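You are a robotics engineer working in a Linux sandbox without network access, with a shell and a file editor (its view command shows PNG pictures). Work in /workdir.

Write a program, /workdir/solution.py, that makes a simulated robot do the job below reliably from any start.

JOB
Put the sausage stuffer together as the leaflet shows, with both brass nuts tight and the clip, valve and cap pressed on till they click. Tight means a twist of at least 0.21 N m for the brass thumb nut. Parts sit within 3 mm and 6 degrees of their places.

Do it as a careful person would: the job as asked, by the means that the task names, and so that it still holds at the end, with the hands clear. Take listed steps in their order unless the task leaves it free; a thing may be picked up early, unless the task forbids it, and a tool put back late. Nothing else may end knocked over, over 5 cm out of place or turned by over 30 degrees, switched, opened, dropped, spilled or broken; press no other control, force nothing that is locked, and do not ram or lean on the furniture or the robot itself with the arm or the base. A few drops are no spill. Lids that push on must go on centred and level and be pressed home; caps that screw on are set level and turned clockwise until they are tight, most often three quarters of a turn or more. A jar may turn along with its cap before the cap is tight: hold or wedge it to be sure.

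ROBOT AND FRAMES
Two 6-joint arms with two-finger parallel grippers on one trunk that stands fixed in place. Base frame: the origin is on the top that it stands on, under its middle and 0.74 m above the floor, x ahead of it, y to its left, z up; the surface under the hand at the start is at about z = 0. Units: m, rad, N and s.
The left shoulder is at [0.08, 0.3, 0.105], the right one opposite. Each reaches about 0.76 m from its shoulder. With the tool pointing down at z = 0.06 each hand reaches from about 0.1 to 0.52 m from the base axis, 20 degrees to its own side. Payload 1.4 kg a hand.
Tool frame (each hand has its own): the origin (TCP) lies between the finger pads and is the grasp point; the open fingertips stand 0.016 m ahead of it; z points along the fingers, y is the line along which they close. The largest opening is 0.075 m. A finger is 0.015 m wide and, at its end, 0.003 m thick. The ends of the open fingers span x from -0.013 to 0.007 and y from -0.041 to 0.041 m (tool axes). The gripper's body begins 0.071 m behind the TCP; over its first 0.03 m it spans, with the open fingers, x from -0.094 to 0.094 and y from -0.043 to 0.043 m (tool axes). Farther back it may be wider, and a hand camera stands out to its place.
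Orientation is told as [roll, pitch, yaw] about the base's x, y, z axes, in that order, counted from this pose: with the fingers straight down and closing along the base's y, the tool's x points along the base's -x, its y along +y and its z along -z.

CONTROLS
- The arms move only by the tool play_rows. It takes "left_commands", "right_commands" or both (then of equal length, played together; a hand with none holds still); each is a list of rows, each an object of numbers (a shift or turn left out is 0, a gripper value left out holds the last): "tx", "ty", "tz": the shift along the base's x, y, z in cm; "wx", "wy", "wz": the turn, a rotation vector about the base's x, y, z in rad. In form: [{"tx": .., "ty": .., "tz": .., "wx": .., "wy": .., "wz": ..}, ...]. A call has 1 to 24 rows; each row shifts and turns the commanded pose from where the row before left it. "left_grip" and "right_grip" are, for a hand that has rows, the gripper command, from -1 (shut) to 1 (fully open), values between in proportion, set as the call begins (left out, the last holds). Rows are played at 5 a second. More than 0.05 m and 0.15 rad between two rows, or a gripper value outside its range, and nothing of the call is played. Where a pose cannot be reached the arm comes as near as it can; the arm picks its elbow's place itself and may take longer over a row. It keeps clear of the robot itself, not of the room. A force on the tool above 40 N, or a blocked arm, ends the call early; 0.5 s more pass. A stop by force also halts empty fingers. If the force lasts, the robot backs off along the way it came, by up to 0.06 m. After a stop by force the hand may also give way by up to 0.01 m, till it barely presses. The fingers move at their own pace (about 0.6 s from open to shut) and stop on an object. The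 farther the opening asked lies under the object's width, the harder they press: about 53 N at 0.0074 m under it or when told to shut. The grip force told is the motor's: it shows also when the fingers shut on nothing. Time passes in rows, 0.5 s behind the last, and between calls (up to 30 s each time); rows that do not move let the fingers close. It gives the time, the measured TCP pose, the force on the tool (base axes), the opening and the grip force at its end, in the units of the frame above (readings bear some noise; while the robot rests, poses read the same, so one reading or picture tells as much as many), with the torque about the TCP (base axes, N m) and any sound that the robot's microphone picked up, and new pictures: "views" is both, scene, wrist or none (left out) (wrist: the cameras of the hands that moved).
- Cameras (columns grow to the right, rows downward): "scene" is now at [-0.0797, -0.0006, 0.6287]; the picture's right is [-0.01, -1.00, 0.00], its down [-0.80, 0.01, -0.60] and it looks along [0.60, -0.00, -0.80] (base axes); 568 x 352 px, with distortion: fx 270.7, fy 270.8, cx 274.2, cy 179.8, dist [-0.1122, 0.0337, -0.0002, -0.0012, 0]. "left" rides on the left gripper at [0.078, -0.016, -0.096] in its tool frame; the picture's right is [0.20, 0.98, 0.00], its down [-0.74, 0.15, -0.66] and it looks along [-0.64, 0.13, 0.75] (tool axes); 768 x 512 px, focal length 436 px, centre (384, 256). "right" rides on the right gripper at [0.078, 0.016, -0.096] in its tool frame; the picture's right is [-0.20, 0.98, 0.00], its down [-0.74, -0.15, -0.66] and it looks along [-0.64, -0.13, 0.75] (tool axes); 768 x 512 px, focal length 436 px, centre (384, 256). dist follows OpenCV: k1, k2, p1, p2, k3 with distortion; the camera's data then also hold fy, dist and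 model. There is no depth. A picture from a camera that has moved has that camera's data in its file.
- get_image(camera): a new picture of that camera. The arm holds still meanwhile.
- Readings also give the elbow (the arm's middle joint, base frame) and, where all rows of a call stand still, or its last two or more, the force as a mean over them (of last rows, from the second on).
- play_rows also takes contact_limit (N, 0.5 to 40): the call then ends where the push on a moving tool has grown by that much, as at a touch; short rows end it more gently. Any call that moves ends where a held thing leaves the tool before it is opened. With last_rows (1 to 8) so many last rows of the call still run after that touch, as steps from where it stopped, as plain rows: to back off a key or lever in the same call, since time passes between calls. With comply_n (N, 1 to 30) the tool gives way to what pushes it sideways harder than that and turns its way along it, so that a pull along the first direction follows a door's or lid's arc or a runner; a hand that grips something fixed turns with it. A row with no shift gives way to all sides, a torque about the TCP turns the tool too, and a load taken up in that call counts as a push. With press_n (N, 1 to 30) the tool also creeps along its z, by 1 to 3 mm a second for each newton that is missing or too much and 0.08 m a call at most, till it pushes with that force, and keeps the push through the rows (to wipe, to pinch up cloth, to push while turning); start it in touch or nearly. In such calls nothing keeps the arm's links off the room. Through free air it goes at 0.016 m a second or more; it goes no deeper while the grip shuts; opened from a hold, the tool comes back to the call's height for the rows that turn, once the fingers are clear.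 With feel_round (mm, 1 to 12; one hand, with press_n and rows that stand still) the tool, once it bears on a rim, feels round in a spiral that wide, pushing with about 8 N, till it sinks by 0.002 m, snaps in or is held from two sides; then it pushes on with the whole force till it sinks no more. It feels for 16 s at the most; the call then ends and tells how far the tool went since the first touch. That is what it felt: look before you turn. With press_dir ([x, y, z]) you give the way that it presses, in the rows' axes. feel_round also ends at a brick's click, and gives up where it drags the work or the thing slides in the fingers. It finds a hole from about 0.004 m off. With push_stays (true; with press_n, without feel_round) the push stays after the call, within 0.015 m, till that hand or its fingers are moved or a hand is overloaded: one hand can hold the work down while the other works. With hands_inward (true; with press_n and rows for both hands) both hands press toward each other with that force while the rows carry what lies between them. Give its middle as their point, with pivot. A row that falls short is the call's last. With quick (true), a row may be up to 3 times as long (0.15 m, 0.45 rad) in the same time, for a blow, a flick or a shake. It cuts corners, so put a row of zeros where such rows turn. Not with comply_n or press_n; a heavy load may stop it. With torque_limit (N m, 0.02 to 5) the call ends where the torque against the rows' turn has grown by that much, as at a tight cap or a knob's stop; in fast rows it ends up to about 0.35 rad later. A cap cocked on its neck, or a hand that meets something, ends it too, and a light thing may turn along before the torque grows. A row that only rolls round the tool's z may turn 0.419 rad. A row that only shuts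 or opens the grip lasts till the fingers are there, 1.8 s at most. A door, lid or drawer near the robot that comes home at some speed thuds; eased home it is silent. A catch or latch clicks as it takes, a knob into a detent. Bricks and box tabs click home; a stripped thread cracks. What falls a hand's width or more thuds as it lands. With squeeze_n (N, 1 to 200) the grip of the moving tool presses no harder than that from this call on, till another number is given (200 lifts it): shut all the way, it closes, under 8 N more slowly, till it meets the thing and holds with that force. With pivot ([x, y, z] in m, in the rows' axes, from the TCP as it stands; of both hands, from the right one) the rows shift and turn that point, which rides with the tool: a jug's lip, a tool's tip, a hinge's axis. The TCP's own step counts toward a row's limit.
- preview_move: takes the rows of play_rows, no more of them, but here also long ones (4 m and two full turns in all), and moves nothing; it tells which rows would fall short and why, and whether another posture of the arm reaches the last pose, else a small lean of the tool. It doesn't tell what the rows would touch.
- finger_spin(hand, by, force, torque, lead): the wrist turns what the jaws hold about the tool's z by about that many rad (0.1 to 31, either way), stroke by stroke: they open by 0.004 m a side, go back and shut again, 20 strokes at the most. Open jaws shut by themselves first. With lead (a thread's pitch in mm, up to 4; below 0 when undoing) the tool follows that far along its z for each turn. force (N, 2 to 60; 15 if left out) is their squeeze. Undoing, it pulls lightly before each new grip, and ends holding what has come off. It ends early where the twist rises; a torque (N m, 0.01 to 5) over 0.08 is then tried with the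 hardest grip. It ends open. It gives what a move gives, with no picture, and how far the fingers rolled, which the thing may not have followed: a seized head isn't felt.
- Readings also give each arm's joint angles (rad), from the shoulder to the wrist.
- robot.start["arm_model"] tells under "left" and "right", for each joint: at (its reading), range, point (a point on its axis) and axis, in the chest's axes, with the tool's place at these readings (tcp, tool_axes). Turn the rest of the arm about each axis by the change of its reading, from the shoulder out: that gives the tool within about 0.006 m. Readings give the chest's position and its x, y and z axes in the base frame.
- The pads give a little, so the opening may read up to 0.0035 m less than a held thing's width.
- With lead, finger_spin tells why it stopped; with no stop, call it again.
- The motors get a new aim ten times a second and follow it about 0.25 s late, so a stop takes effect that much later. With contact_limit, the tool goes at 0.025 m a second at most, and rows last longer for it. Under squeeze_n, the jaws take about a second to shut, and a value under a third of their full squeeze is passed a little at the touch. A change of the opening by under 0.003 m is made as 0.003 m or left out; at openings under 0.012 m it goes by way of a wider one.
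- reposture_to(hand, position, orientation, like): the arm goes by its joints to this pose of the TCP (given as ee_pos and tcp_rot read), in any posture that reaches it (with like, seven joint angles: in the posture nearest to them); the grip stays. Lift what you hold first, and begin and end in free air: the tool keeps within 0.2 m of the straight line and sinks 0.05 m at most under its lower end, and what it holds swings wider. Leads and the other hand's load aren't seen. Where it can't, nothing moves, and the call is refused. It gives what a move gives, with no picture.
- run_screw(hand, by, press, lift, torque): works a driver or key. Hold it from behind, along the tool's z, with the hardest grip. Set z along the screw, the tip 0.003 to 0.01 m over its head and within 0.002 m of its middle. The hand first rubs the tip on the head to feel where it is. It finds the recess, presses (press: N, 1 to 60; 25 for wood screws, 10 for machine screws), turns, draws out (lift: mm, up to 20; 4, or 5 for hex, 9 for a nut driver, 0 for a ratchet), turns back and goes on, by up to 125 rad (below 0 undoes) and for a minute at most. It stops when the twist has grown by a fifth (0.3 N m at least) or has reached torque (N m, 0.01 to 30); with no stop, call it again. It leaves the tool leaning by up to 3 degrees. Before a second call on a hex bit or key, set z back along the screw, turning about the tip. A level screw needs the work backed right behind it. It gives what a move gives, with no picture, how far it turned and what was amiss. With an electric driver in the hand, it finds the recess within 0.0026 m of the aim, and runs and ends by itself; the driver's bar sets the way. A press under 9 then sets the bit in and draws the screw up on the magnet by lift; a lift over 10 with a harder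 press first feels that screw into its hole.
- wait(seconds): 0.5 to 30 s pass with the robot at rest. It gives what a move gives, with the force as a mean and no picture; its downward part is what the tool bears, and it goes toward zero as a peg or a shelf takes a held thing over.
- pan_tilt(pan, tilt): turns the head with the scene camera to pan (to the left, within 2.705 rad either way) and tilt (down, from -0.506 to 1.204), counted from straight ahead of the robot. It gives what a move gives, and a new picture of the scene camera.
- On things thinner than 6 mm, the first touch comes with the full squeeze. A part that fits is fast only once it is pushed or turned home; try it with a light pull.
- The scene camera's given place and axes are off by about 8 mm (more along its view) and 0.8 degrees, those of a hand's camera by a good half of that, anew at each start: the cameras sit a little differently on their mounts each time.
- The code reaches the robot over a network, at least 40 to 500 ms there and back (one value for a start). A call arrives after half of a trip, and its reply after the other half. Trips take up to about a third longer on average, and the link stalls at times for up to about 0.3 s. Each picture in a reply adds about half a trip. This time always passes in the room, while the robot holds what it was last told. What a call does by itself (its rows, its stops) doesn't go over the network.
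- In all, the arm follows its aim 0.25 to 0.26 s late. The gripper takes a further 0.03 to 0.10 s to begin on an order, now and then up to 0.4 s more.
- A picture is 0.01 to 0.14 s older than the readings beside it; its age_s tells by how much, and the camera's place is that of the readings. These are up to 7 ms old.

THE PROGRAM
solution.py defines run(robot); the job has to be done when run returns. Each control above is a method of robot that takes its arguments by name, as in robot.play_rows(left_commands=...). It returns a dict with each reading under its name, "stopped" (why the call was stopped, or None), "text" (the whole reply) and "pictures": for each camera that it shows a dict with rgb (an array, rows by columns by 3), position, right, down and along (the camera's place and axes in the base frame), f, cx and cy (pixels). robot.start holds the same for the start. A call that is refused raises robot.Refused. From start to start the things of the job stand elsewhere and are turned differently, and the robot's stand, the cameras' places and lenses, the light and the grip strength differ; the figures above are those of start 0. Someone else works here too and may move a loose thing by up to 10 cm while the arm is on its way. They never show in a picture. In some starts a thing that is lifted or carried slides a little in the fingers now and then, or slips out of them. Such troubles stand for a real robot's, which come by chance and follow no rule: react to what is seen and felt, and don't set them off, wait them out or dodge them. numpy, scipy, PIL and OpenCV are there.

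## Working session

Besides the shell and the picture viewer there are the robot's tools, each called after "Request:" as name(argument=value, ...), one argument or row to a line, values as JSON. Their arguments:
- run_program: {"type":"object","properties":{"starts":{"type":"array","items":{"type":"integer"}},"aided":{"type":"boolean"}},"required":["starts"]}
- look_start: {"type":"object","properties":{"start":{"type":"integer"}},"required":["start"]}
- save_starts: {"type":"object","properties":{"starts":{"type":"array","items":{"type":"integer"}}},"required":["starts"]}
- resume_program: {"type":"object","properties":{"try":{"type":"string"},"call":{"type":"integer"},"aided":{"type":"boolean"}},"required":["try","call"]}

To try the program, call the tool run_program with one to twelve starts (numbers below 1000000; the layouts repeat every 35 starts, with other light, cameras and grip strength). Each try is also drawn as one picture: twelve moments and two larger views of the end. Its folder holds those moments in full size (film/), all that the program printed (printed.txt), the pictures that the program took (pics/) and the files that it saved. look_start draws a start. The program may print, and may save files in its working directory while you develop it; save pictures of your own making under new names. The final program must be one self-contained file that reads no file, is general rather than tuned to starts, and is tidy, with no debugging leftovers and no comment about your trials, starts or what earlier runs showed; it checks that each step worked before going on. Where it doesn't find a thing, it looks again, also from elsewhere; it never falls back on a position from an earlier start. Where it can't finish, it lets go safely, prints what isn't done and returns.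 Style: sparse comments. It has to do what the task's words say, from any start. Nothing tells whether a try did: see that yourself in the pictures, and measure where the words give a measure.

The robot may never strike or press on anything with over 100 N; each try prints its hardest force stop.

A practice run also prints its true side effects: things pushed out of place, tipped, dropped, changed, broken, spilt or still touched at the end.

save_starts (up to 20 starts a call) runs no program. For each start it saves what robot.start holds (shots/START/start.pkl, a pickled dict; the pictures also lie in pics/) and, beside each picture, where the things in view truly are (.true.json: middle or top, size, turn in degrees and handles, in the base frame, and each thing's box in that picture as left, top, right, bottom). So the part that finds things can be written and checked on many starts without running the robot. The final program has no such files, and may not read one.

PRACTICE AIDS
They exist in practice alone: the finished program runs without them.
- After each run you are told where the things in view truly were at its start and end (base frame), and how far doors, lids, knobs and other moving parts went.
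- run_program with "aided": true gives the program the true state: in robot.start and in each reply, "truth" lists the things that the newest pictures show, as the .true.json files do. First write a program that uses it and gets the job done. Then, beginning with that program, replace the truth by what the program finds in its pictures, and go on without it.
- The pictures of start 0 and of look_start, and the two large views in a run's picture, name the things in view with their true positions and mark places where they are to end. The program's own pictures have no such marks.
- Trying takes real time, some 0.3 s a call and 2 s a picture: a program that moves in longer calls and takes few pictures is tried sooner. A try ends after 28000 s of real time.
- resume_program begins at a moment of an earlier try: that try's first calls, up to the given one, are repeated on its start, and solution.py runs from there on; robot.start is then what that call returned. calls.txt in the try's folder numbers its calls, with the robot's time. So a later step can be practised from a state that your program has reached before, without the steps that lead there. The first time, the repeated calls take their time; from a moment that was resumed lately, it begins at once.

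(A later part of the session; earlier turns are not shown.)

```bash
cd /workdir && cat src/m_handle.py
```

```text
# ---------------------------------------------------------------- handling parts

GENTLY = dict(contact_limit=12)


def travel(world, arm, goal, then=(), **options):
    """Takes a hand to a pose, provided that the robot will let it go on from there as planned."""
    for _ in range(4):
        path = plan_path(world, arm, goal)
        if arm.allowed(path) and (not len(then) or arm.allowed(path[::-1][::len(path) // 16 + 1][::-1] + list(then))):
            stopped = arm.follow(path, **options)
            world.other(arm).barred.clear()
            if stopped:
                raise Trouble(f'the {arm.name} arm was stopped on its way: {stopped}')
            return
        if world.clearance(arm, np.array([goal, *then]), arm.width, ignore=world.bodies).min() < -5 * MM:
            break
    raise Trouble(f'the {arm.name} arm would meet the robot')


def park(world, arm):
    if norm(arm.angles - PARKED) > 0.2:
        travel(world, arm, forward(arm.side, PARKED))


def marks_of(body):
    points = body.shape.cloud
    return apply(body.T, points[np.linspace(0, len(points) - 1, 16).astype(int)])


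def go_and_see(world, arm, marks, distance, **wishes):
    """Brings an arm's camera to where it shows the marks; False if there is no such place."""
    for _ in range(3):
        view = plan_view(world, arm, marks, distance, **wishes)
        if view is None:
            break
        try:
            travel(world, arm, view)
            return True
        except Trouble as trouble:
            note('no view', trouble)
            arm.barred.append(inverse(arm.side, view))
    return False


def take_hold(world, body, hold):
    """Makes a part ride with the hand that has closed on it, lined up between the pads."""
    arm, site = hold.arm, hold.site
    body.origin, body.rivals = body.T if body.parent is None else body.origin, []
    body.put(body.guess(), 0, arm.calibration)
    centre = apply(hold.turn, np.multiply(site.centre, MM))
    lever = adjoint(pose(centre, inv(body.local)[:3, :3]))
    body.loosen(lever @ spread((0.5, 2, 0.5), (3, 1.5, 3)) @ lever.T)
    across = body.local[1, :3]
    rows, misses, widths = [np.r_[across, np.cross(centre, across)]], [-apply(body.local, centre)[1]], [0.3 * MM]
    for direction, half in ((np.cross(site.axis, EZ), site.half_length), (EZ, site.half_height)):
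        if half > 2 and body.kind != 'horn':
            direction = hold.turn[:3, :3] @ direction
            rows.append(np.r_[0, 0, 0, np.cross(direction, across)])
            misses.append(-direction @ across)
            widths.append(1.2 * DEG)
    rows = np.array(rows) / np.array(widths)[:, None]
    world.belief.absorb(arm.calibration.guess().inverse() @ body.guess(), rows.T @ rows,
                        rows.T @ np.divide(misses, widths))
    arm.held, arm.grasped, arm.held_width = body, centre, arm.width
    arm.changed_load()


def allow_sliding(arm, shift, turn):
    lever = adjoint(pose(arm.grasped, inv(arm.held.local)[:3, :3]))
    arm.held.loosen(lever @ spread((shift, 0.1, shift), (0.2 * turn, turn, 0.2 * turn)) @ lever.T)


def check_held(world, arm, shift=1.0, turn=2.5):
    """Looks at the part in a hand, allowing for it having slid between the pads."""
    for scale in (1, 6):
        if arm.empty:
            raise Trouble(f'the {arm.held.kind} has slipped out')
        allow_sliding(arm, scale * shift, scale * turn)
        if arm.held in world.look(arm, arm.held):
            return
    raise Trouble(f'the {arm.held.kind} does not show in the hand')


def approach_gap(world, arm, tool, opening):
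    return world.clearance(arm, np.array([backed(tool, d) for d in (0, 0.006, 0.012, 0.02, 0.035)]), opening).min()


def best_opening(world, arm, tool, width):
    """The opening that leaves most room on both sides of the fingers."""
    openings = np.minimum(width + np.array([NARROW, 0.01, 0.014, 0.02, 0.028]), FULL_OPENING)
    return max(openings, key=lambda jaws: min(approach_gap(world, arm, tool, jaws), 7 * MM) - 0.02 * jaws)


def reach_round(world, body, hold, onward):
    """Puts the open fingers round a part, correcting the aim from ever closer looks."""
    arm, planned = hold.arm, body.T @ hold.tool
    park(world, world.other(arm))
    opening = best_opening(world, arm, planned, hold.site.width * MM)
    travel(world, arm, backed(planned, APPROACH), [planned, shifted(planned, onward)], **arm.jaws(opening))
    for distance in (NEAR, 0.012):
        body.loosen(body.upright_spread((0.7, 0.7, 0.1), (0.1, 0.1, 1)))
        if body not in world.look(arm, body):
            raise Missing(body)
        if distance == NEAR and body.parent is None:
            Finder(world, world.latest, arm.camera).review(body)
        goal = body.T @ hold.tool
        note('pick', body.kind, twist_between(planned, goal), 'opening', opening / MM)
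        if (norm(goal[:3, 3] - planned[:3, 3]) > 10 * MM or norm(twist_between(planned, goal)[3:]) > 15 * DEG
                or approach_gap(world, arm, goal, opening) < 0.3 * MM or reach_cost(arm, goal[None], 1) == np.inf):
            raise Trouble(f'the {body.kind} lies otherwise than planned for')
        arm.settle(backed(goal, distance), within=distance / 8, tries=2, **({} if distance == NEAR else GENTLY))
    arm.glide(goal, 0.004, **GENTLY)
    arm.settle(goal, within=1.3 * MM, tries=2, **GENTLY)
    note('at grasp', arm.miss(goal, np.zeros(3)) @ goal[:3, :3] / MM)
    if norm(arm.miss(goal, np.zeros(3))) > 3 * MM:
        world.mishaps.append(goal)
        raise Trouble(f'the fingers did not get round the {body.kind}')
    return opening


def grasp(world, body, hold, onward):
    arm, opening = hold.arm, reach_round(world, body, hold, onward)
    arm.grip(0)
    note('width', arm.width / MM, hold.site.width)
    if not -4.5 < arm.width / MM - hold.site.width < 2.5 or arm.width < 1 * MM:
        arm.grip(opening)
        world.mishaps.append(arm.T)
        raise Trouble(f'the fingers did not close on the {body.kind}')
    take_hold(world, body, hold)


def pick(world, body, hold):
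    arm, lift = hold.arm, lift_for(world, body)
    grasp(world, body, hold, lift)
    stopped = arm.glide(shifted(arm.T, lift), 0.006)
    if stopped:
        raise Trouble(f'the {body.kind} did not come up: {stopped}')
    check_held(world, arm, 0.5, 2)


def best_place(world, arm, places, rise):
    """Of some poses for a held part, the index of the one that it is best put at."""
    ends = Holds(world, arm, arm.held, places, rise, False, inv(arm.held.local)[None], np.array([arm.width]))
    rows = cheapest(0, ends)[2]
    if rows is None:
        raise Trouble(f'the {arm.held.kind} cannot be put there as it is held')
    return rows[0]


def let_go(world, arm, parent=None):
    """Opens a hand as far as there is room and draws it back."""
    body = arm.held
    body.put(body.guess(), body.upright_spread(0.6, 1.2), parent)
    arm.held = None
    way = np.array([backed(arm.T, d) for d in (0, 0.012, 0.04)])
    openings = np.minimum(arm.width + np.array([0.016, 0.011, 0.007, 0.0045]), FULL_OPENING)
    roomy = [jaws for jaws in openings if world.clearance(arm, way, jaws, ignore=(body,)).min() > 1.5 * MM]
    arm.grip(roomy[0] if roomy else openings[-1])
    arm.changed_load()
    arm.follow(line(arm.T, way[1], 0.003) + line(way[1], way[2], 0.008))


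def put_down(world, arm, places):
    """Stands the held part on the best of some free places."""
    body = arm.held
    places = (places[:, None] @ body.shape.alike).reshape(-1, 4, 4)
    T = places[best_place(world, arm, places, 0.03 * EZ)]
    world.mishaps.append(T @ inv(body.local))
    travel(world, arm, shifted(T, 0.03 * EZ) @ inv(body.local))
    check_held(world, arm)
    arm.settle(shifted(T, 0.006 * EZ) @ inv(body.local), within=1.5 * MM)
    arm.glide(shifted(T, -0.001 * EZ) @ inv(body.local), 0.003, contact_limit=8)
    note('put down', (body.T - T)[:3, 3] / MM)
    if norm(body.middle - apply(T, body.shape.mesh.centre)) > 6 * MM:
        arm.glide(shifted(arm.T, 0.025 * EZ))
        raise Trouble(f'something is in the way of the {body.kind}')
    world.mishaps.pop()
    let_go(world, arm)
    body.loosen(body.upright_spread((1.5, 1.5, 1), 3))
    rest_on_table(world, body)
    if body not in world.look(arm, body):
        raise Missing(body)


def rest_on_table(world, body):
    """Takes in that a part lies on the table in the nearest of its resting poses."""
    up = body.T[2, :3]
    ways = [rest @ turn for rest in body.shape.rests for turn in body.shape.alike]
    rest = max(ways, key=lambda T: T[2, :3] @ up)
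    if body.shape.round and abs(rest[2, 2]) < 0.9:
        rest = rest @ pose(R=rz(swing(up * (1, 1, 0), rest[2, :3])[2]))
    level = turned(body.T, swing(body.T[:3, :3] @ rest[2, :3], EZ), body.middle)
    level[2, 3] = rest[2, 3] + 0.01 * (level[2, 3] - rest[2, 3] > 0.006)
    world.belief.tie(body.guess(), level, body.upright_spread((300, 300, 0.3), (0.4, 0.4, 300)))


def watch(world, arm, step, way):
    """Brings the other hand's camera to where it shows a seat from the side, clear of a hand's way."""
    observer, mouth = world.other(arm), apply(step.seat, step.nose) + step.entry * step.out
    marks = np.r_[marks_of(step.body)[::2], mouth + 0.012 * ALL_ROUND[::3, 0]]
    for berth in (0.045, 0.08):
        if not go_and_see(world, observer, marks, 0.22, unlike=[mouth - arm.camera.T[:3, 3]], subject=step.body,
                          others=[arm.T, *way], berth=berth):
            break
        if arm.allowed(way):
            return True
        arm.barred.clear()
    park(world, observer)
    return False


class Insertion:
    """Guides a held part onto its seat, watched by both hands' cameras."""

    def __init__(self, world, arm, step):
        self.world, self.arm, self.step, self.body = world, arm, step, step.body
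        self.watched, self.clicks_before, alike = False, world.clicks, step.body.shape.alike
        self.turn = step.turn if step.engaged else alike[best_place(world, arm, step.seat @ alike, step.rise)]

    def goal(self, height):
        return shifted(self.step.seat @ self.turn, height * self.step.out) @ inv(self.body.local)

    @property
    def nose(self):
        return apply(self.body.local @ inv(self.turn), self.step.nose)

    @property
    def clicked(self):
        return self.step.clicks and self.world.clicks > self.clicks_before

    def look(self):
        if self.arm.held and self.arm.empty:
            raise Trouble(f'the {self.body.kind} has slipped out')
        cameras = (self.arm, self.world.other(self.arm))[:1 + self.watched]
        seen = [self.body in self.world.look(arm, self.body, self.step.parent) for arm in cameras]
        note('look', self.step.name, self.step.error())
        return any(seen)

    def touched(self):
        self.arm.calibration.bend()
        allow_sliding(self.arm, 0.3, 1)
        self.look()

    def hover(self):
        way = [self.goal(0), backed(self.goal(0), 0.04)]
        if not self.step.engaged:
            travel(self.world, self.arm, self.goal(self.step.entry + 0.012), way)
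        check_held(self.world, self.arm)
        self.watched = watch(self.world, self.arm, self.step, way)

    def enter(self):
        """Lines the part up and lowers it a little way in; after some misses it feels for the opening."""
        arm, step = self.arm, self.step
        for attempt in range(6):
            arm.settle(self.goal(step.entry + 0.007), self.nose, 2 * MM, 2)
            self.look()
            arm.glide(self.goal(step.entry + 0.003), 0.002)
            self.look()
            stopped = arm.glide(self.goal(step.entry - step.dip - 2 * MM), 0.0015, contact_limit=7)
            self.touched()
            note('probe', bool(stopped), 'in by', (step.entry - step.height) / MM)
            if attempt % 3 == 2 and not (step.engaged or self.clicked):
                arm.play([arm.aim] * 3, press_n=8, feel_round=3, press_dir=list(-step.out))
                self.touched()
                note('felt', step.error())
            if step.engaged or self.clicked:
                return
        raise Trouble(f'the {self.body.kind} does not go in')

    def slide(self):
        for _ in range(3):
            before = self.step.height
            if self.clicked:
                break
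            stopped = self.arm.glide(self.goal(-1.5 * MM), 0.003, contact_limit=10)
            self.touched()
            note('slid', bool(stopped))
            if self.step.height < 2 * MM or self.step.height > before - 2 * MM or self.body.kind == 'nut':
                break

    def press(self):
        """Pushes harder and harder, up to the step's force or a click."""
        arm, step, base = self.arm, self.step, self.arm.aim
        if self.clicked or not step.push:
            return
        for force in np.arange(6, 1.4 * step.push, 5):
            stopped = arm.lean(base, -force * step.out, self.nose)
            note('pressed', force, arm.force, step.error())
            if stopped or self.clicked or arm.force @ step.out > step.push:
                break
        arm.relax()
        self.touched()

    def withdraw(self):
        self.arm.glide(self.goal(self.step.entry + 0.01), 0.003, contact_limit=15)

    @property
    def home(self):
        return self.clicked if self.step.clicks else self.step.height < (12 if self.body.kind == 'nut' else 3) * MM

    def run(self):
        """Gives whether the part is seen, or was heard, to be on its seat once the hand has let go."""
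        step = self.step
        self.hover()
        step.tried = True
        for again in (True, False):
            if not step.engaged:
                try:
                    self.enter()
                except Trouble:
                    self.world.mishaps.append(self.goal(0))
                    self.withdraw()
                    raise
            self.slide()
            self.press()
            if self.home or not again:
                break
            self.withdraw()
        let_go(self.world, self.arm, step.parent)
        self.body.loosen(self.body.upright_spread((0.5, 0.5, 2), 1))
        if self.clicked:
            self.body.put(step.parent.guess() @ (step.local @ self.turn), spread(0.5, 1), step.parent)
        if not self.look() and not self.clicked:
            raise Missing(self.body)
        return self.clicked if step.clicks else step.seated()


class Screwing:
    """Turns a nut down its post in strokes about the upright, with the hand leaning as it has to."""

    TURNS = rz(-np.arange(48) * 7.5 * DEG)
    OPENING, SQUEEZE, DRAG, TIGHT = 0.038, 18, 0.17, 0.33

    def __init__(self, world, step):
        self.world, self.step, self.nut = world, step, step.body
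        self.arm, self.tools = self.longest_stroke()

    def on_axis(self, height):
        return shifted(self.step.seat, height * self.step.out)

    def longest_stroke(self):
        """The arm and the tool poses, in the seat's frame, of the best clockwise stroke."""
        world, grasps, options = self.world, grasps_of(self.nut.shape), []
        leans = np.round(np.arctan2(grasps.poses[:, 1, 2], -grasps.poses[:, 2, 2]) / DEG)
        lowest = placed_balls(grasps.poses, hand_balls(30))[..., 2].min(1)
        for arm, lean in itertools.product(world.arms, np.unique(leans[abs(leans) < 75])):
            usable = np.flatnonzero((leans == lean) & (lowest > 3 * MM))
            if not len(usable):
                continue
            k = usable[grasps.costs[usable].argmin()]
            tools = pose(R=self.TURNS) @ grasps.poses[k]
            placed, parked = self.on_axis(0) @ tools, [forward(-arm.side, PARKED)]
            good = arm.calibration.room(inverse(arm.side, np.stack([placed, shifted(placed, 0.012 * EZ)]))).min(0) > 0.1
            good &= mishap_cost(world, placed) < 1.5
            if good.any():
                good[good] = world.clearance(arm, placed[good], self.OPENING, ignore=[self.nut], others=parked,
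                                             taper=30) > 2 * MM
            runs = ndimage.label(np.tile(good, 2))[0]
            if runs.any():
                run = np.flatnonzero(runs == np.bincount(runs)[1:].argmax() + 1)[:24] % len(tools)
                options.append((len(run) - 0.7 * grasps.costs[k], arm, tools[run]))
                note('stroke option', arm.name, lean, len(run), grasps.costs[k])
        if not options or max(len(option[2]) for option in options) < 5:
            raise Trouble('there is no room to turn the nut')
        return max(options, key=lambda option: option[0])[1:]

    def progress(self, tools):
        return np.argmin([norm(twist_between(self.arm.T, T)[3:]) for T in tools])

    def swing_to(self, index):
        """Takes the open fingers round the nut to a pose of the stroke."""
        arm, tools = self.arm, self.on_axis(max(self.step.height, 0)) @ self.tools
        way = np.linspace(self.progress(tools), index, abs(self.progress(tools) - index) + 1).astype(int)
        if arm.follow(shifted(tools[way], 1 * MM * EZ), wait=2, rest=1, **arm.jaws(self.OPENING)):
            raise Trouble('the hand was stopped on its way round the nut')
        if norm(arm.miss(tools[index], np.zeros(3))) > 2.5 * MM:
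            arm.settle(tools[index], within=2 * MM, tries=2)

    def take(self, squeeze):
        """Grips the nut at the start of a stroke and gives the stroke's poses."""
        self.swing_to(0)
        self.arm.grip(0, squeeze)
        if abs(self.arm.width - 0.0275) > 3 * MM:
            raise Trouble('the fingers did not close on the nut')
        return self.on_axis(max(self.step.height, 0) - 0.5 * MM) @ self.tools

    def twist(self, tools):
        """Turns through some poses and gives the twist that is left standing; None if the turn was cut short."""
        stopped = self.arm.follow(tools, free=False, rest=3)
        note('turned', self.progress(self.on_axis(0) @ self.tools), 'torque', self.arm.torque, 'force', self.arm.force, 'width', self.arm.width / MM)
        return None if stopped else self.arm.torque @ self.step.out

    def measure(self):
        self.nut.loosen(spread((0.1, 0.1, 1), 0.1))
        self.arm.calibration.bend()
        self.world.look(self.arm, self.nut, self.step.parent)
        note('look', self.step.error(), [t['centre'] + [t['yaw']] for t in DEV['reply'].get('truth', []) if 'nut' in t['name']])

    def run_down(self):
        """Turns with a light grip, which slips when the nut has landed."""
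        for count in range(int(12 * len(self.TURNS) / len(self.tools))):
            twist = self.twist(self.take(self.SQUEEZE))
            dragging = twist is None or twist > self.DRAG
            if dragging or count % 2:
                self.measure()
            if self.step.height < (3 if dragging else 1) * MM:
                return
        raise Trouble('the nut does not run down its thread')

    def tighten(self):
        """Turns with the full grip, bit by bit, and lets go while the twist stands."""
        for _ in range(int(3 * len(self.TURNS) / len(self.tools))):
            tools, firm = self.take(200), 0
            for k in range(1, len(tools), 3):
                twist = self.twist(tools[k:k + 3])
                if twist is None:
                    break
                firm = firm + 1 if twist > self.TIGHT else 0
                if firm == 2:
                    self.arm.grip(self.OPENING)
                    return
        raise Trouble('the nut does not get tight')

    def run(self):
        world, arm, step = self.world, self.arm, self.step
        door = arm.calibration.room(inverse(arm.side, backed(step.seat @ self.tools, APPROACH))).argmax()
        self.nut.put(step.parent.guess() @ (inv(step.parent.T) @ self.on_axis(step.height)), spread(0.5, 0.5), step.parent)
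        reach_round(world, self.nut, Hold(arm, self.tools[door], self.nut.shape.sites[0], np.eye(4)), 0 * EZ)
        try:
            self.run_down()
            self.tighten()
        finally:
            self.swing_to(door)
            arm.glide(backed(arm.T, 0.04), 0.006)
        self.measure()
        return step.seated()
```

```bash
cd /workdir && cat src/n_job.py; cat dev/barred.py; cat dev/x_guard.py
```

```text
# ---------------------------------------------------------------- the job

def overlook(world, data=None, leniency=0):
    """Checks with the head's camera what has been moved, and looks for the big things."""
    picture = Picture(data or world.call('get_image', camera='scene')['pictures']['scene'])
    for body in world.known:
        if world.vacated(picture, world.head, body):
            world.lose(body)
    scan(world, picture, world.head, leniency)


def look_about(world, arm, *focus, leniency=0):
    found = world.look(arm, *focus)
    for body in set(focus) - found:
        world.lose(body)
    scan(world, world.latest, arm.camera, leniency, found)


def visit(world, marks, distance, **wishes):
    """Shows some marks to the camera of the nearer arm, or else of the other one; gives that arm."""
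    def effort(arm):
        return norm(marks.mean(0) - shoulder(arm.side)) + 0.1 * (norm(arm.angles - PARKED) < 0.2)

    for arm in sorted(world.arms, key=effort):
        park(world, world.other(arm))
        if go_and_see(world, arm, marks, distance, **wishes):
            return arm
    return None


def likeliest_spot(world):
    """Where on the table, of all that has not been seen well, a missing part most likely lies."""
    frame, leaflet = world['frame'], world['leaflet']
    x, y = GROUND[..., 0], GROUND[..., 1] - frame.known * frame.middle[1]
    likely = np.exp(-((x - 0.37) / 0.3) ** 4 - (y / 0.45) ** 4) * (x > 0.07) * (world.relief < TALL_HEIGHT)
    for side in (1, -1):
        likely[norm((GROUND - shoulder(side))[..., :2]) < 0.07] = 0
    for body, middle, size in ((frame, (0, -0.045), (0.09, 0.105)), (leaflet, (0, 0.15), (0.18, 0.15))):
        if body.known:
            likely[(abs(apply(inv(body.T), GROUND)[..., :2] - middle) < size).all(-1)] *= 0.03
    interest = ndimage.gaussian_filter(world.unseen * likely, 5) * (likely > 0.04)
    for body in world.bodies:
        bumps = [weight * np.exp(-(norm(GROUND - spot) / 0.06) ** 2) for spot, weight in body.glimpses
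                 if not body.known and not any(other.covers(spot) for other in world.known)]
        interest += np.max([0 * likely, *bumps], 0) * np.sqrt(likely)
    for spot, _ in world.searched:
        interest *= 1 - 0.7 * np.exp(-(norm(GROUND - spot) / 0.09) ** 2)
    return GROUND.reshape(-1, 3)[interest.argmax()]


def search(world, leniency):
    spot = likeliest_spot(world)
    before = [sight for place, sight in world.searched if norm(place - spot) < 0.1]
    arm = visit(world, spot + 0.06 * ALL_ROUND[::3, 0], 0.3, unlike=before[-2:])
    note('search', spot, arm and arm.name)
    if arm:
        look_about(world, arm, leniency=leniency)
    world.searched.append((spot, spot - arm.camera.T[:3, 3] if arm else -EZ))


def inspect(world, body, leniency=0):
    """Looks at a body from another side, to make plain where and how it lies."""
    body.inspections += 1
    arm = visit(world, marks_of(body), max(0.16 + body.shape.mesh.radius, world.floor + 0.1),
                unlike=body.sights[-4:], subject=body)
    note('inspect', body.kind, arm and arm.name)
    if arm:
        look_about(world, arm, body, leniency=leniency)


def explore(world, wanted, views):
    """Looks about until the wanted bodies have been found and all finds have been confirmed."""
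    for count in range(views):
        doubtful = [body for body in world.known if body.doubtful and body.inspections < 3]
        missing, leniency = not all(body.known for body in wanted), np.clip(count / 10 - 1.5, 0, 1)
        if missing and (not doubtful or count < 8 or count % 3 == 0):
            search(world, leniency)
        elif doubtful:
            inspect(world, min(doubtful, key=lambda body: min(norm(body.middle - a.T[:3, 3]) for a in world.arms)),
                    leniency)
        else:
            break


def anchor(world, arm):
    """Shows the frame to an arm's camera, which tells how far the arm is from its readings."""
    frame, tried = world['frame'], []
    park(world, world.other(arm))
    while frame.known and len(tried) < 4 and go_and_see(world, arm, marks_of(frame), 0.33, unlike=tried, subject=frame):
        tried.append(frame.middle - arm.camera.T[:3, 3])
        if world.measure(world.picture(arm), arm.camera, frame, False):
            look_about(world, arm)
            return


def survey(world):
    for arm in world.arms:
        world.find_mount(arm, world.robot.start['pictures'][arm.name])
    overlook(world, world.robot.start['pictures']['scene'])
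    for arm in world.arms:
        park(world, arm)
    overlook(world)
    explore(world, [world['frame']], 0 if world['frame'].known else 12)
    for arm in world.arms:
        anchor(world, arm)
    explore(world, world.parts, 45)


def clear_hands(world):
    """Leaves both hands empty and off the work, whatever went wrong."""
    for arm in world.arms:
        body = arm.held
        if body and arm.empty:
            world.lose(body)
            arm.held = None
        elif body:
            arm.glide(shifted(arm.T, lift_for(world, body)), 0.005, **GENTLY)
            spots = resting_poses(body.shape, free_spots(world, body), body.shape.rests)
            put_down(world, arm, np.r_[spots, [body.origin]])
        if world.clearance(arm, arm.T[None], arm.width)[0] < 0.01 or world.altitude(arm.T[None], arm.width)[0] < 0.02:
            arm.glide(backed(arm.T, 0.03), 0.006, **GENTLY)


def advance(world, step):
    """Makes one move toward a step; gives whether the step is done."""
    clear_hands(world)
    overlook(world)
    explore(world, world.parts, 6)
    explore(world, (step.parent, step.body), 30)
    for body in (step.parent, step.body):
        if not body.known:
            raise Trouble(f'the {body.kind} is nowhere to be seen')
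    if step.body.kind == 'nut' and step.engaged:
        return Screwing(world, step).run()
    if step.tried and step.seated() and not step.clicks:
        step.body.put(step.body.guess(), 0, step.parent)
        return True
    move = plan_move(world, step.body, step.seat, step.rise)
    if move is None:
        raise Trouble(f'there is no way to take the {step.name}')
    note('move', move.body.kind, move.hold.arm.name, move.stopover is not None)
    if move.stopover is not None:
        pick(world, move.body, move.hold)
        put_down(world, move.hold.arm, move.stopover[None])
        return False
    if step.engaged:
        grasp(world, step.body, move.hold, step.rise)
    else:
        pick(world, step.body, move.hold)
    return Insertion(world, move.hold.arm, step).run() and step.body.kind != 'nut'


def do_step(world, step):
    setbacks = 0
    for _ in range(20):
        try:
            if advance(world, step):
                step.body.fitted = True
                return
        except Trouble as trouble:
            note('TROUBLE', trouble)
            setbacks += 1
            if setbacks == int(CONFIG.get('setbacks', 10)):
                raise
            if isinstance(trouble, Missing):
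                world.lose(trouble.body)
            step.body.sights, step.body.inspections = step.body.sights[-1:], 0
    raise Trouble(f'the {step.name} would not stay on its seat')


def run(robot):
    world = World(robot)
    survey(world)
    for step in leaflet_steps(world):
        do_step(world, step)
exec(open('/workdir/dev/runs.py').read())
np.set_printoptions(linewidth=200,suppress=True,precision=2)
def features(side,q,qo,gap=60):
    T=forward(side,q); hb=placed_balls(T,hand_balls(gap)); lb=link_balls(side,q); ob=np.r_[link_balls(-side,qo),placed_balls(forward(-side,qo),hand_balls(gap))]
    d=lambda A,B:(norm(A[:,None,:3]-B[:,:3])-A[:,None,3]-B[:,3]).min()
    base=lambda s:np.array([(*(shoulder(s)-z*EZ),0.055) for z in (-0.02,0.02,0.06,0.1)])
    mast=np.array([(-0.05,0,z,0.07) for z in np.arange(0,0.7,0.03)]); al=np.r_[hb,lb[6:]]
    return dict(own=d(hb,base(side)),upper=d(hb,lb[:6]),fore=d(hb[-6:],lb[6:12]),other=d(al,ob),obase=d(al,base(-side)),mast=d(al,mast))
rows=[]
for d in sorted(glob.glob('/workdir/runs/0%s_start*'%sys.argv[1])):
    L=pickle.load(open(d+'/log.pkl','rb')); last=None
    for c,name,kw,r in L:
        if 'time_s' in r: last=r
        if name!='preview_move': continue
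        m=re.search(r'\(row (\d+): ([^;]*)',r['text']); nm=list(kw)[0].split('_')[0]; side=1 if nm=='left' else -1
        def told(n):
            a,b,g=last[n+'_tcp_rot']; return pose(last[n+'_ee_pos'],rz(g)@ry(b)@rx(a)@TOOL_DOWN)
        T=told(nm); qo=inverse(-side,told('left' if side<0 else 'right'))
        for k,row in enumerate(kw[nm+'_commands'],1):
            v=np.array([row[x] for x in ROW_KEYS]); T=pose(T[:3,3]+v[:3]/100,rot(v[3:])@T[:3,:3])
            if m and k==int(m[1]):
                f=features(side,inverse(side,T),qo); k=sorted(f,key=f.get)[:2]
                print(d.split('_start')[1],c,nm[0],m[2][-18:],inverse(side,T),T[:3,3],' '.join('%s %.0f'%(x,f[x]/MM) for x in k)); break


def survey(world):
    DEV['world'] = world
    rng, data = np.random.default_rng(int(world.arms[0].q[0] * 1e6) % 1000 + int(world.head.local[0, 3] * 1e6) % 1000), []
    for arm in world.arms:
        park(world, arm)
    for arm in world.arms:
        arm.steer(np.linspace(arm.q, np.array([0.5, -0.3, 1.3, 1.0, 1.57, 0]), 16))
        for n in range(450):
            while True:
                p = rng.uniform((0.03, -0.3, 0.0), (0.33, 0.52, 0.25 if n % 3 == 0 else 0.08)) * (1, arm.side, 1)
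                R = rot(np.r_[rng.normal(0, 0.5, 2), 0]) @ rz(rng.uniform(-np.pi, np.pi)) @ TOOL_DOWN
                q = inverse(arm.side, pose(p, R))
                if (q > LOW + 0.03).all() and (q < HIGH - 0.03).all() and placed_balls(pose(p, R), hand_balls(40))[:, 2].min() > 0:
                    break
            up = inverse(arm.side, pose(p + 0.15 * EZ + 0.08 * unit(p - shoulder(arm.side)), R))
            up = np.clip(up, LOW + 0.03, HIGH - 0.03)
            qs = np.r_[np.linspace(arm.aim, up, 9)[:-1], np.linspace(up, q, 17)]
            try:
                text = world.call('preview_move', **arm.rows(forward(arm.side, qs)))['text']
            except Trouble as t:
                continue
            data.append((arm.side, qs, world.other(arm).q, arm.width, text))
            DEV['log'].clear()
        park(world, arm)
        arm.steer(np.linspace(arm.q, PARKED, 8))
    pickle.dump(data, open('guard.pkl', 'wb'))
    raise KeyboardInterrupt
```

```bash
cd /workdir && cat src/a_geometry.py | sed -n 1,125p; ls dev; cat dev/hooks.py
```

```text
"""Assembles the sausage stuffer: model-based vision, planned grasps and guarded insertions."""
import collections
import functools
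import itertools
import re

import cv2
import numpy as np
from scipy import ndimage
from scipy.sparse import csgraph
from scipy.spatial import cKDTree

MM = 1e-3
DEG = np.pi / 180
EX, EY, EZ = np.eye(3)


# ---------------------------------------------------------------- poses

def norm(v):
    return np.sqrt(np.einsum('...i,...i->...', v, v))


def unit(v):
    v = np.asarray(v, float)
    return v / np.maximum(np.linalg.norm(v, axis=-1, keepdims=True), 1e-12)


def rot(w):
    return cv2.Rodrigues(np.asarray(w, float))[0]


def rotvec(R):
    w = np.array([R[2, 1] - R[1, 2], R[0, 2] - R[2, 0], R[1, 0] - R[0, 1]]) / 2
    angle = np.arctan2(norm(w), (np.trace(R) - 1) / 2)
    return unit(w) * angle if angle < 3 else cv2.Rodrigues(np.array(R))[0].ravel()


def about_axis(k, angle):
    i, j = (k + 1) % 3, (k + 2) % 3
    R = np.zeros(np.shape(angle) + (3, 3))
    R[..., k, k] = 1
    R[..., i, i] = R[..., j, j] = np.cos(angle)
    R[..., j, i] = np.sin(angle)
    R[..., i, j] = -R[..., j, i]
    return R


rx, ry, rz = (functools.partial(about_axis, k) for k in range(3))


def pose(p=(0, 0, 0), R=np.eye(3)):
    T = np.zeros(np.broadcast_shapes(np.shape(p)[:-1], np.shape(R)[:-2]) + (4, 4))
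    T[..., :3, :3], T[..., :3, 3], T[..., 3, 3] = R, p, 1
    return T


def inv(T):
    return np.linalg.inv(T)


def apply(T, points):
    return np.asarray(points) @ T[:3, :3].T + T[:3, 3]


def shifted(T, d):
    return pose(T[..., :3, 3] + d, T[..., :3, :3])


def turned(T, w, about):
    R = rot(w)
    return pose(about + R @ (T[:3, 3] - about), R @ T[:3, :3])


def skew(v):
    return np.array([[0, -v[2], v[1]], [v[2], 0, -v[0]], [-v[1], v[0], 0]])


def arc_factor(w):
    angle, W = max(norm(w), 1e-4), skew(w)
    return np.eye(3) + (1 - np.cos(angle)) / angle ** 2 * W + (angle - np.sin(angle)) / angle ** 3 * W @ W


def nudge(twist):
    return pose(arc_factor(twist[3:]) @ twist[:3], rot(twist[3:]))


def twist_between(A, B):
    """The twist, in A's axes, for which A @ nudge(twist) is B."""
    D = inv(A) @ B
    w = rotvec(D[:3, :3])
    return np.r_[np.linalg.solve(arc_factor(w), D[:3, 3]), w]


def blend(A, B, t):
    R = rot(t * rotvec(B[:3, :3] @ A[:3, :3].T)) @ A[:3, :3]
    return pose(A[:3, 3] + t * (B[:3, 3] - A[:3, 3]), R)


def line(A, B, step, turn=0.08):
    """Poses from just after A up to B."""
    count = max(norm(B[:3, 3] - A[:3, 3]) / step, norm(twist_between(A, B)[3:]) / turn, 1)
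    return [blend(A, B, t) for t in np.linspace(0, 1, int(np.ceil(count)) + 1)[1:]]


def spread(shift, turn):
    """Covariance of a twist from deviations in mm and degrees."""
    return np.diag(np.r_[np.broadcast_to(shift, 3) * MM, np.broadcast_to(turn, 3) * DEG] ** 2)


def adjoint(T):
    A = np.zeros((6, 6))
    A[:3, :3] = A[3:, 3:] = T[:3, :3]
    A[:3, 3:] = skew(T[:3, 3]) @ T[:3, :3]
    return A


def swing(a, b):
    """The shortest turn, as a rotation vector, that takes direction a to b."""
    w = np.cross(a, b)
    return unit(w) * np.arctan2(norm(w), np.dot(a, b))


def wrap(a):
    return (a + np.pi) % (2 * np.pi) - np.pi
ba.py
barred.py
base0.py
c.py
cands.py
colours.py
crop.py
cshow.py
cstat.py
det.py
detshow.py
dim.py
eng.py
feas.py
fit_fingers.py
fit_frame.py
fit_kin.py
fit_parts.py
fitfk.py
guardfit.py
head.py
hooks.py
j.py
l.sh
lib.py
mont.py
o.py
offline.py
old
params.json
params_log.json
replay.py
runs.py
shapes_p.py
slide.py
sub.py
t.py
tab.py
truth.py
views.py
x_guard.py
x_stiff.py


# ================================================================ dev hooks
import pickle, resource, time, traceback, base64, zlib, io
np.set_printoptions(linewidth=220, suppress=True, precision=2)
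DEV = dict(calls=0, log=[], looks=[], out=None, time=0, world=None)


def note(*items):
    if DEV.get('held') is not None:
        return DEV['held'].append(items)
    text = []
    if items[0] == 'rivals' and not items[2]:
        return
    if items[0] == 'candidate':
        items = ('      cand', items[1].kind, items[2], 'shown', items[3], 'apart', items[4], apply(items[5].camera.T @ items[2].T, items[1].shape.mesh.centre) / MM)
    for x in items:
        if isinstance(x, np.ndarray) and x.shape == (6,):
            x = '[%.1f %.1f %.1f | %.1f %.1f %.1f]' % (*x[:3] / MM, *x[3:] / DEG)
        elif isinstance(x, (float, np.floating)):
            x = '%.2f' % x
        text.append(str(x))
    if DEV['out']:
        DEV['out'].write('#%d %.0fs %s\n' % (DEV['calls'], DEV['time'], ' '.join(text)))
        DEV['out'].flush()


class Recorder:
    def __init__(self, robot):
        self.robot, self.start, self.Refused = robot, robot.start, robot.Refused
        if CONFIG.get('state'):
            left, right = robot.get_image(camera='left'), robot.get_image(camera='right')
            self.start = dict(robot.start, pictures={**left['pictures'], **right['pictures']})
        self.keep('start', {}, self.start)

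    def keep(self, name, kw, reply):
        slim = dict(reply)
        slim['pictures'] = {k: {a: b for a, b in v.items() if a != 'rgb'} for k, v in reply.get('pictures', {}).items()}
        DEV['log'].append((DEV['calls'], name, kw, slim))
        things = reply.get('truth') or []
        for t in things['things'] if isinstance(things, dict) else things:
            DEV.setdefault('truth', {})[t['name'], t['centre'][0] > 0 and 'nut' in t['name'] and tuple(np.round(t['centre'], 2))] = t
        DEV['time'], DEV['reply'] = reply.get('time_s', DEV['time']), reply

    def __getattr__(self, name):
        def call(**kw):
            reply = getattr(self.robot, name)(**kw)
            DEV['calls'] += 1
            self.keep(name, kw, reply)
            odd = [t for t in reply["text"].splitlines() if not t.startswith(("stops so far", 'left_', 'right_', 'left joi', 'right joi', 'time_s', 'chest', 'head', 'every row', 'stops so far'))]
            if odd and name != 'get_image':
                note('   reply:', re.sub('; the commanded pose now[^/]*', '', ' / '.join(odd))[:300])
            return reply
        return call


def snapshot(world):
    state = dict(P=world.belief.P, calls=DEV['calls'], relief=world.relief, head=world.head.local, arms=[], bodies=[],
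                 grids=(world.unseen.astype(np.float16), world.clutter.astype(np.float16), world.paper), more=[(b.rivals, b.sights[:1] + b.sights[1:][-30:], b.ghosts, b.origin) for b in world.bodies])
    owners = [a.calibration for a in world.arms] + world.bodies
    for a in world.arms:
        state['arms'].append((a.calibration.values, a.calibration.q, a.calibration.slack, a.camera.local, a.aim, a.bias,
                              a.table_tone, a.doubt, world.bodies.index(a.held) if a.held else None,
                              getattr(a, 'grasped', None)))
    for b in world.bodies:
        state['bodies'].append((b.local, owners.index(b.parent) if b.parent else None, b.known, b.fitted))
    return pickle.loads(pickle.dumps(state))


def checkpoint(world, name):
    pickle.dump(snapshot(world), open('state_%04d_%s.pkl' % (DEV['calls'], name.replace(' ', '_')), 'wb'))


_look = World.look
world_relief = lambda w: w.relief


def _logged_look(self, arm, *focus):
    before = snapshot(self)
    found = _look(self, arm, *focus)
    before['P'], before['relief'], before['grids'] = before['P'].astype(np.float32), world_relief(self), None
    DEV['looks'].append((DEV['calls'], arm.name, [self.bodies.index(b) for b in focus], before,
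                         dict(snapshot(self), P=None, grids=None, relief=before['relief']), [a.width for a in self.arms]))
    return found


World.look = _logged_look


def restore(world, state):
    owners = [a.calibration for a in world.arms] + world.bodies
    world.belief.P, world.relief, world.head.local, DEV['calls'] = state['P'], state.get('relief', world.relief), state['head'], state['calls']
    for a, s in zip(world.arms, state['arms']):
        (a.calibration.values, a.calibration.q, a.calibration.slack, a.camera.local, a.aim, a.bias, a.table_tone,
         a.doubt, held, a.grasped) = s
        a.calibration.cached = None
        a.held = None if held is None else world.bodies[held]
    for b, (b.local, parent, b.known, b.fitted) in zip(world.bodies, state['bodies']):
        b.parent = None if parent is None else owners[parent]
    if state.get('grids'):
        world.unseen, world.clutter, world.paper = state['grids'][0].astype(float), state['grids'][1].astype(float), state['grids'][2]
    for b, more in zip(world.bodies, state.get('more', [([], [EX, EY], [], None)] * 20)):
        b.rivals, b.sights, b.ghosts, b.origin = [list(m) for m in more[:3]] + [more[3]]


_measure = World.measure
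Sighting.__str__ = lambda s: 'sup %.2f col %.2f len %d sur %.1f' % (s.support, s.colour, s.length, s.surprise)


def _logged_measure(self, picture, camera, body, in_focus):
    before, DEV['held'] = body.T, []
    try:
        there = _measure(self, picture, camera, body, in_focus)
    finally:
        held, DEV['held'] = DEV['held'], None
    for items in held:
        if items[-1] or not there:
            note(*items[:3], 'LOOSE' if items[3] else '', twist_between(before, body.T) if there else '')
    return there


World.measure = _logged_measure


_do_step, _run, _survey = do_step, run, survey


def do_step(world, step):
    if step.body.fitted:
        return
    checkpoint(world, step.name)
    if step.name == CONFIG.get('stop'):
        raise KeyboardInterrupt
    note('=====', step.name)
    _do_step(world, step)


def survey(world):
    DEV['world'] = world
    if CONFIG.get('state'):
        restore(world, pickle.loads(zlib.decompress(base64.b64decode(CONFIG['state']))))
        DEV['calls'] += 2
    else:
        _survey(world)
        DEV['survey'] = 'survey %.0fs %d views' % (DEV['time'], len(DEV['looks']))
        report = []
        for b in world.bodies:
            ts = [t for t in DEV.get('truth', {}).values() if TN.get(t['name']) == b.kind]
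            if not b.known:
                report.append(b.kind + ':NONE')
            elif ts:
                t = min(ts, key=lambda t: norm(b.middle - t['centre']))
                Ts = truth_poses(t)[1]
                d, a = norm(b.middle - apply(Ts[0], b.shape.mesh.centre)) / MM, min(b.shape.angle_between(b.T, T) for T in Ts) / DEG
                note('found', b.kind, b.middle / MM, d, a, len(b.rivals), not b.doubtful)
                if d > (14 if b.kind != 'leaflet' else 40) or a > (6 if len(Ts) == 1 else 20) or b.doubtful:
                    report.append('%s:%.0fmm/%.0fdeg/r%d' % (b.kind, d, a, len(b.rivals)))
        print(DEV['survey'], *report)
    for step in leaflet_steps(world):
        if step.name in CONFIG.get('skip', ()):
            step.body.fitted = True


def run(robot):
    DEV['out'] = open('log.txt', 'w')
    t0 = time.time()
    try:
        _run(Recorder(robot))
    except KeyboardInterrupt:
        pass
    except Exception:
        note(traceback.format_exc())
        print(traceback.format_exc().splitlines()[-1])
    print('calls', DEV['calls'], 'robot %.0fs real %.0fs cpu %.0fs' % (DEV['time'], time.time() - t0, time.process_time()),
          'MB', resource.getrusage(0).ru_maxrss >> 10)
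    checkpoint(DEV['world'], 'end')
    pickle.dump(DEV['log'], open('log.pkl', 'wb'))
    pickle.dump(DEV['looks'], open('looks.pkl', 'wb'))
```

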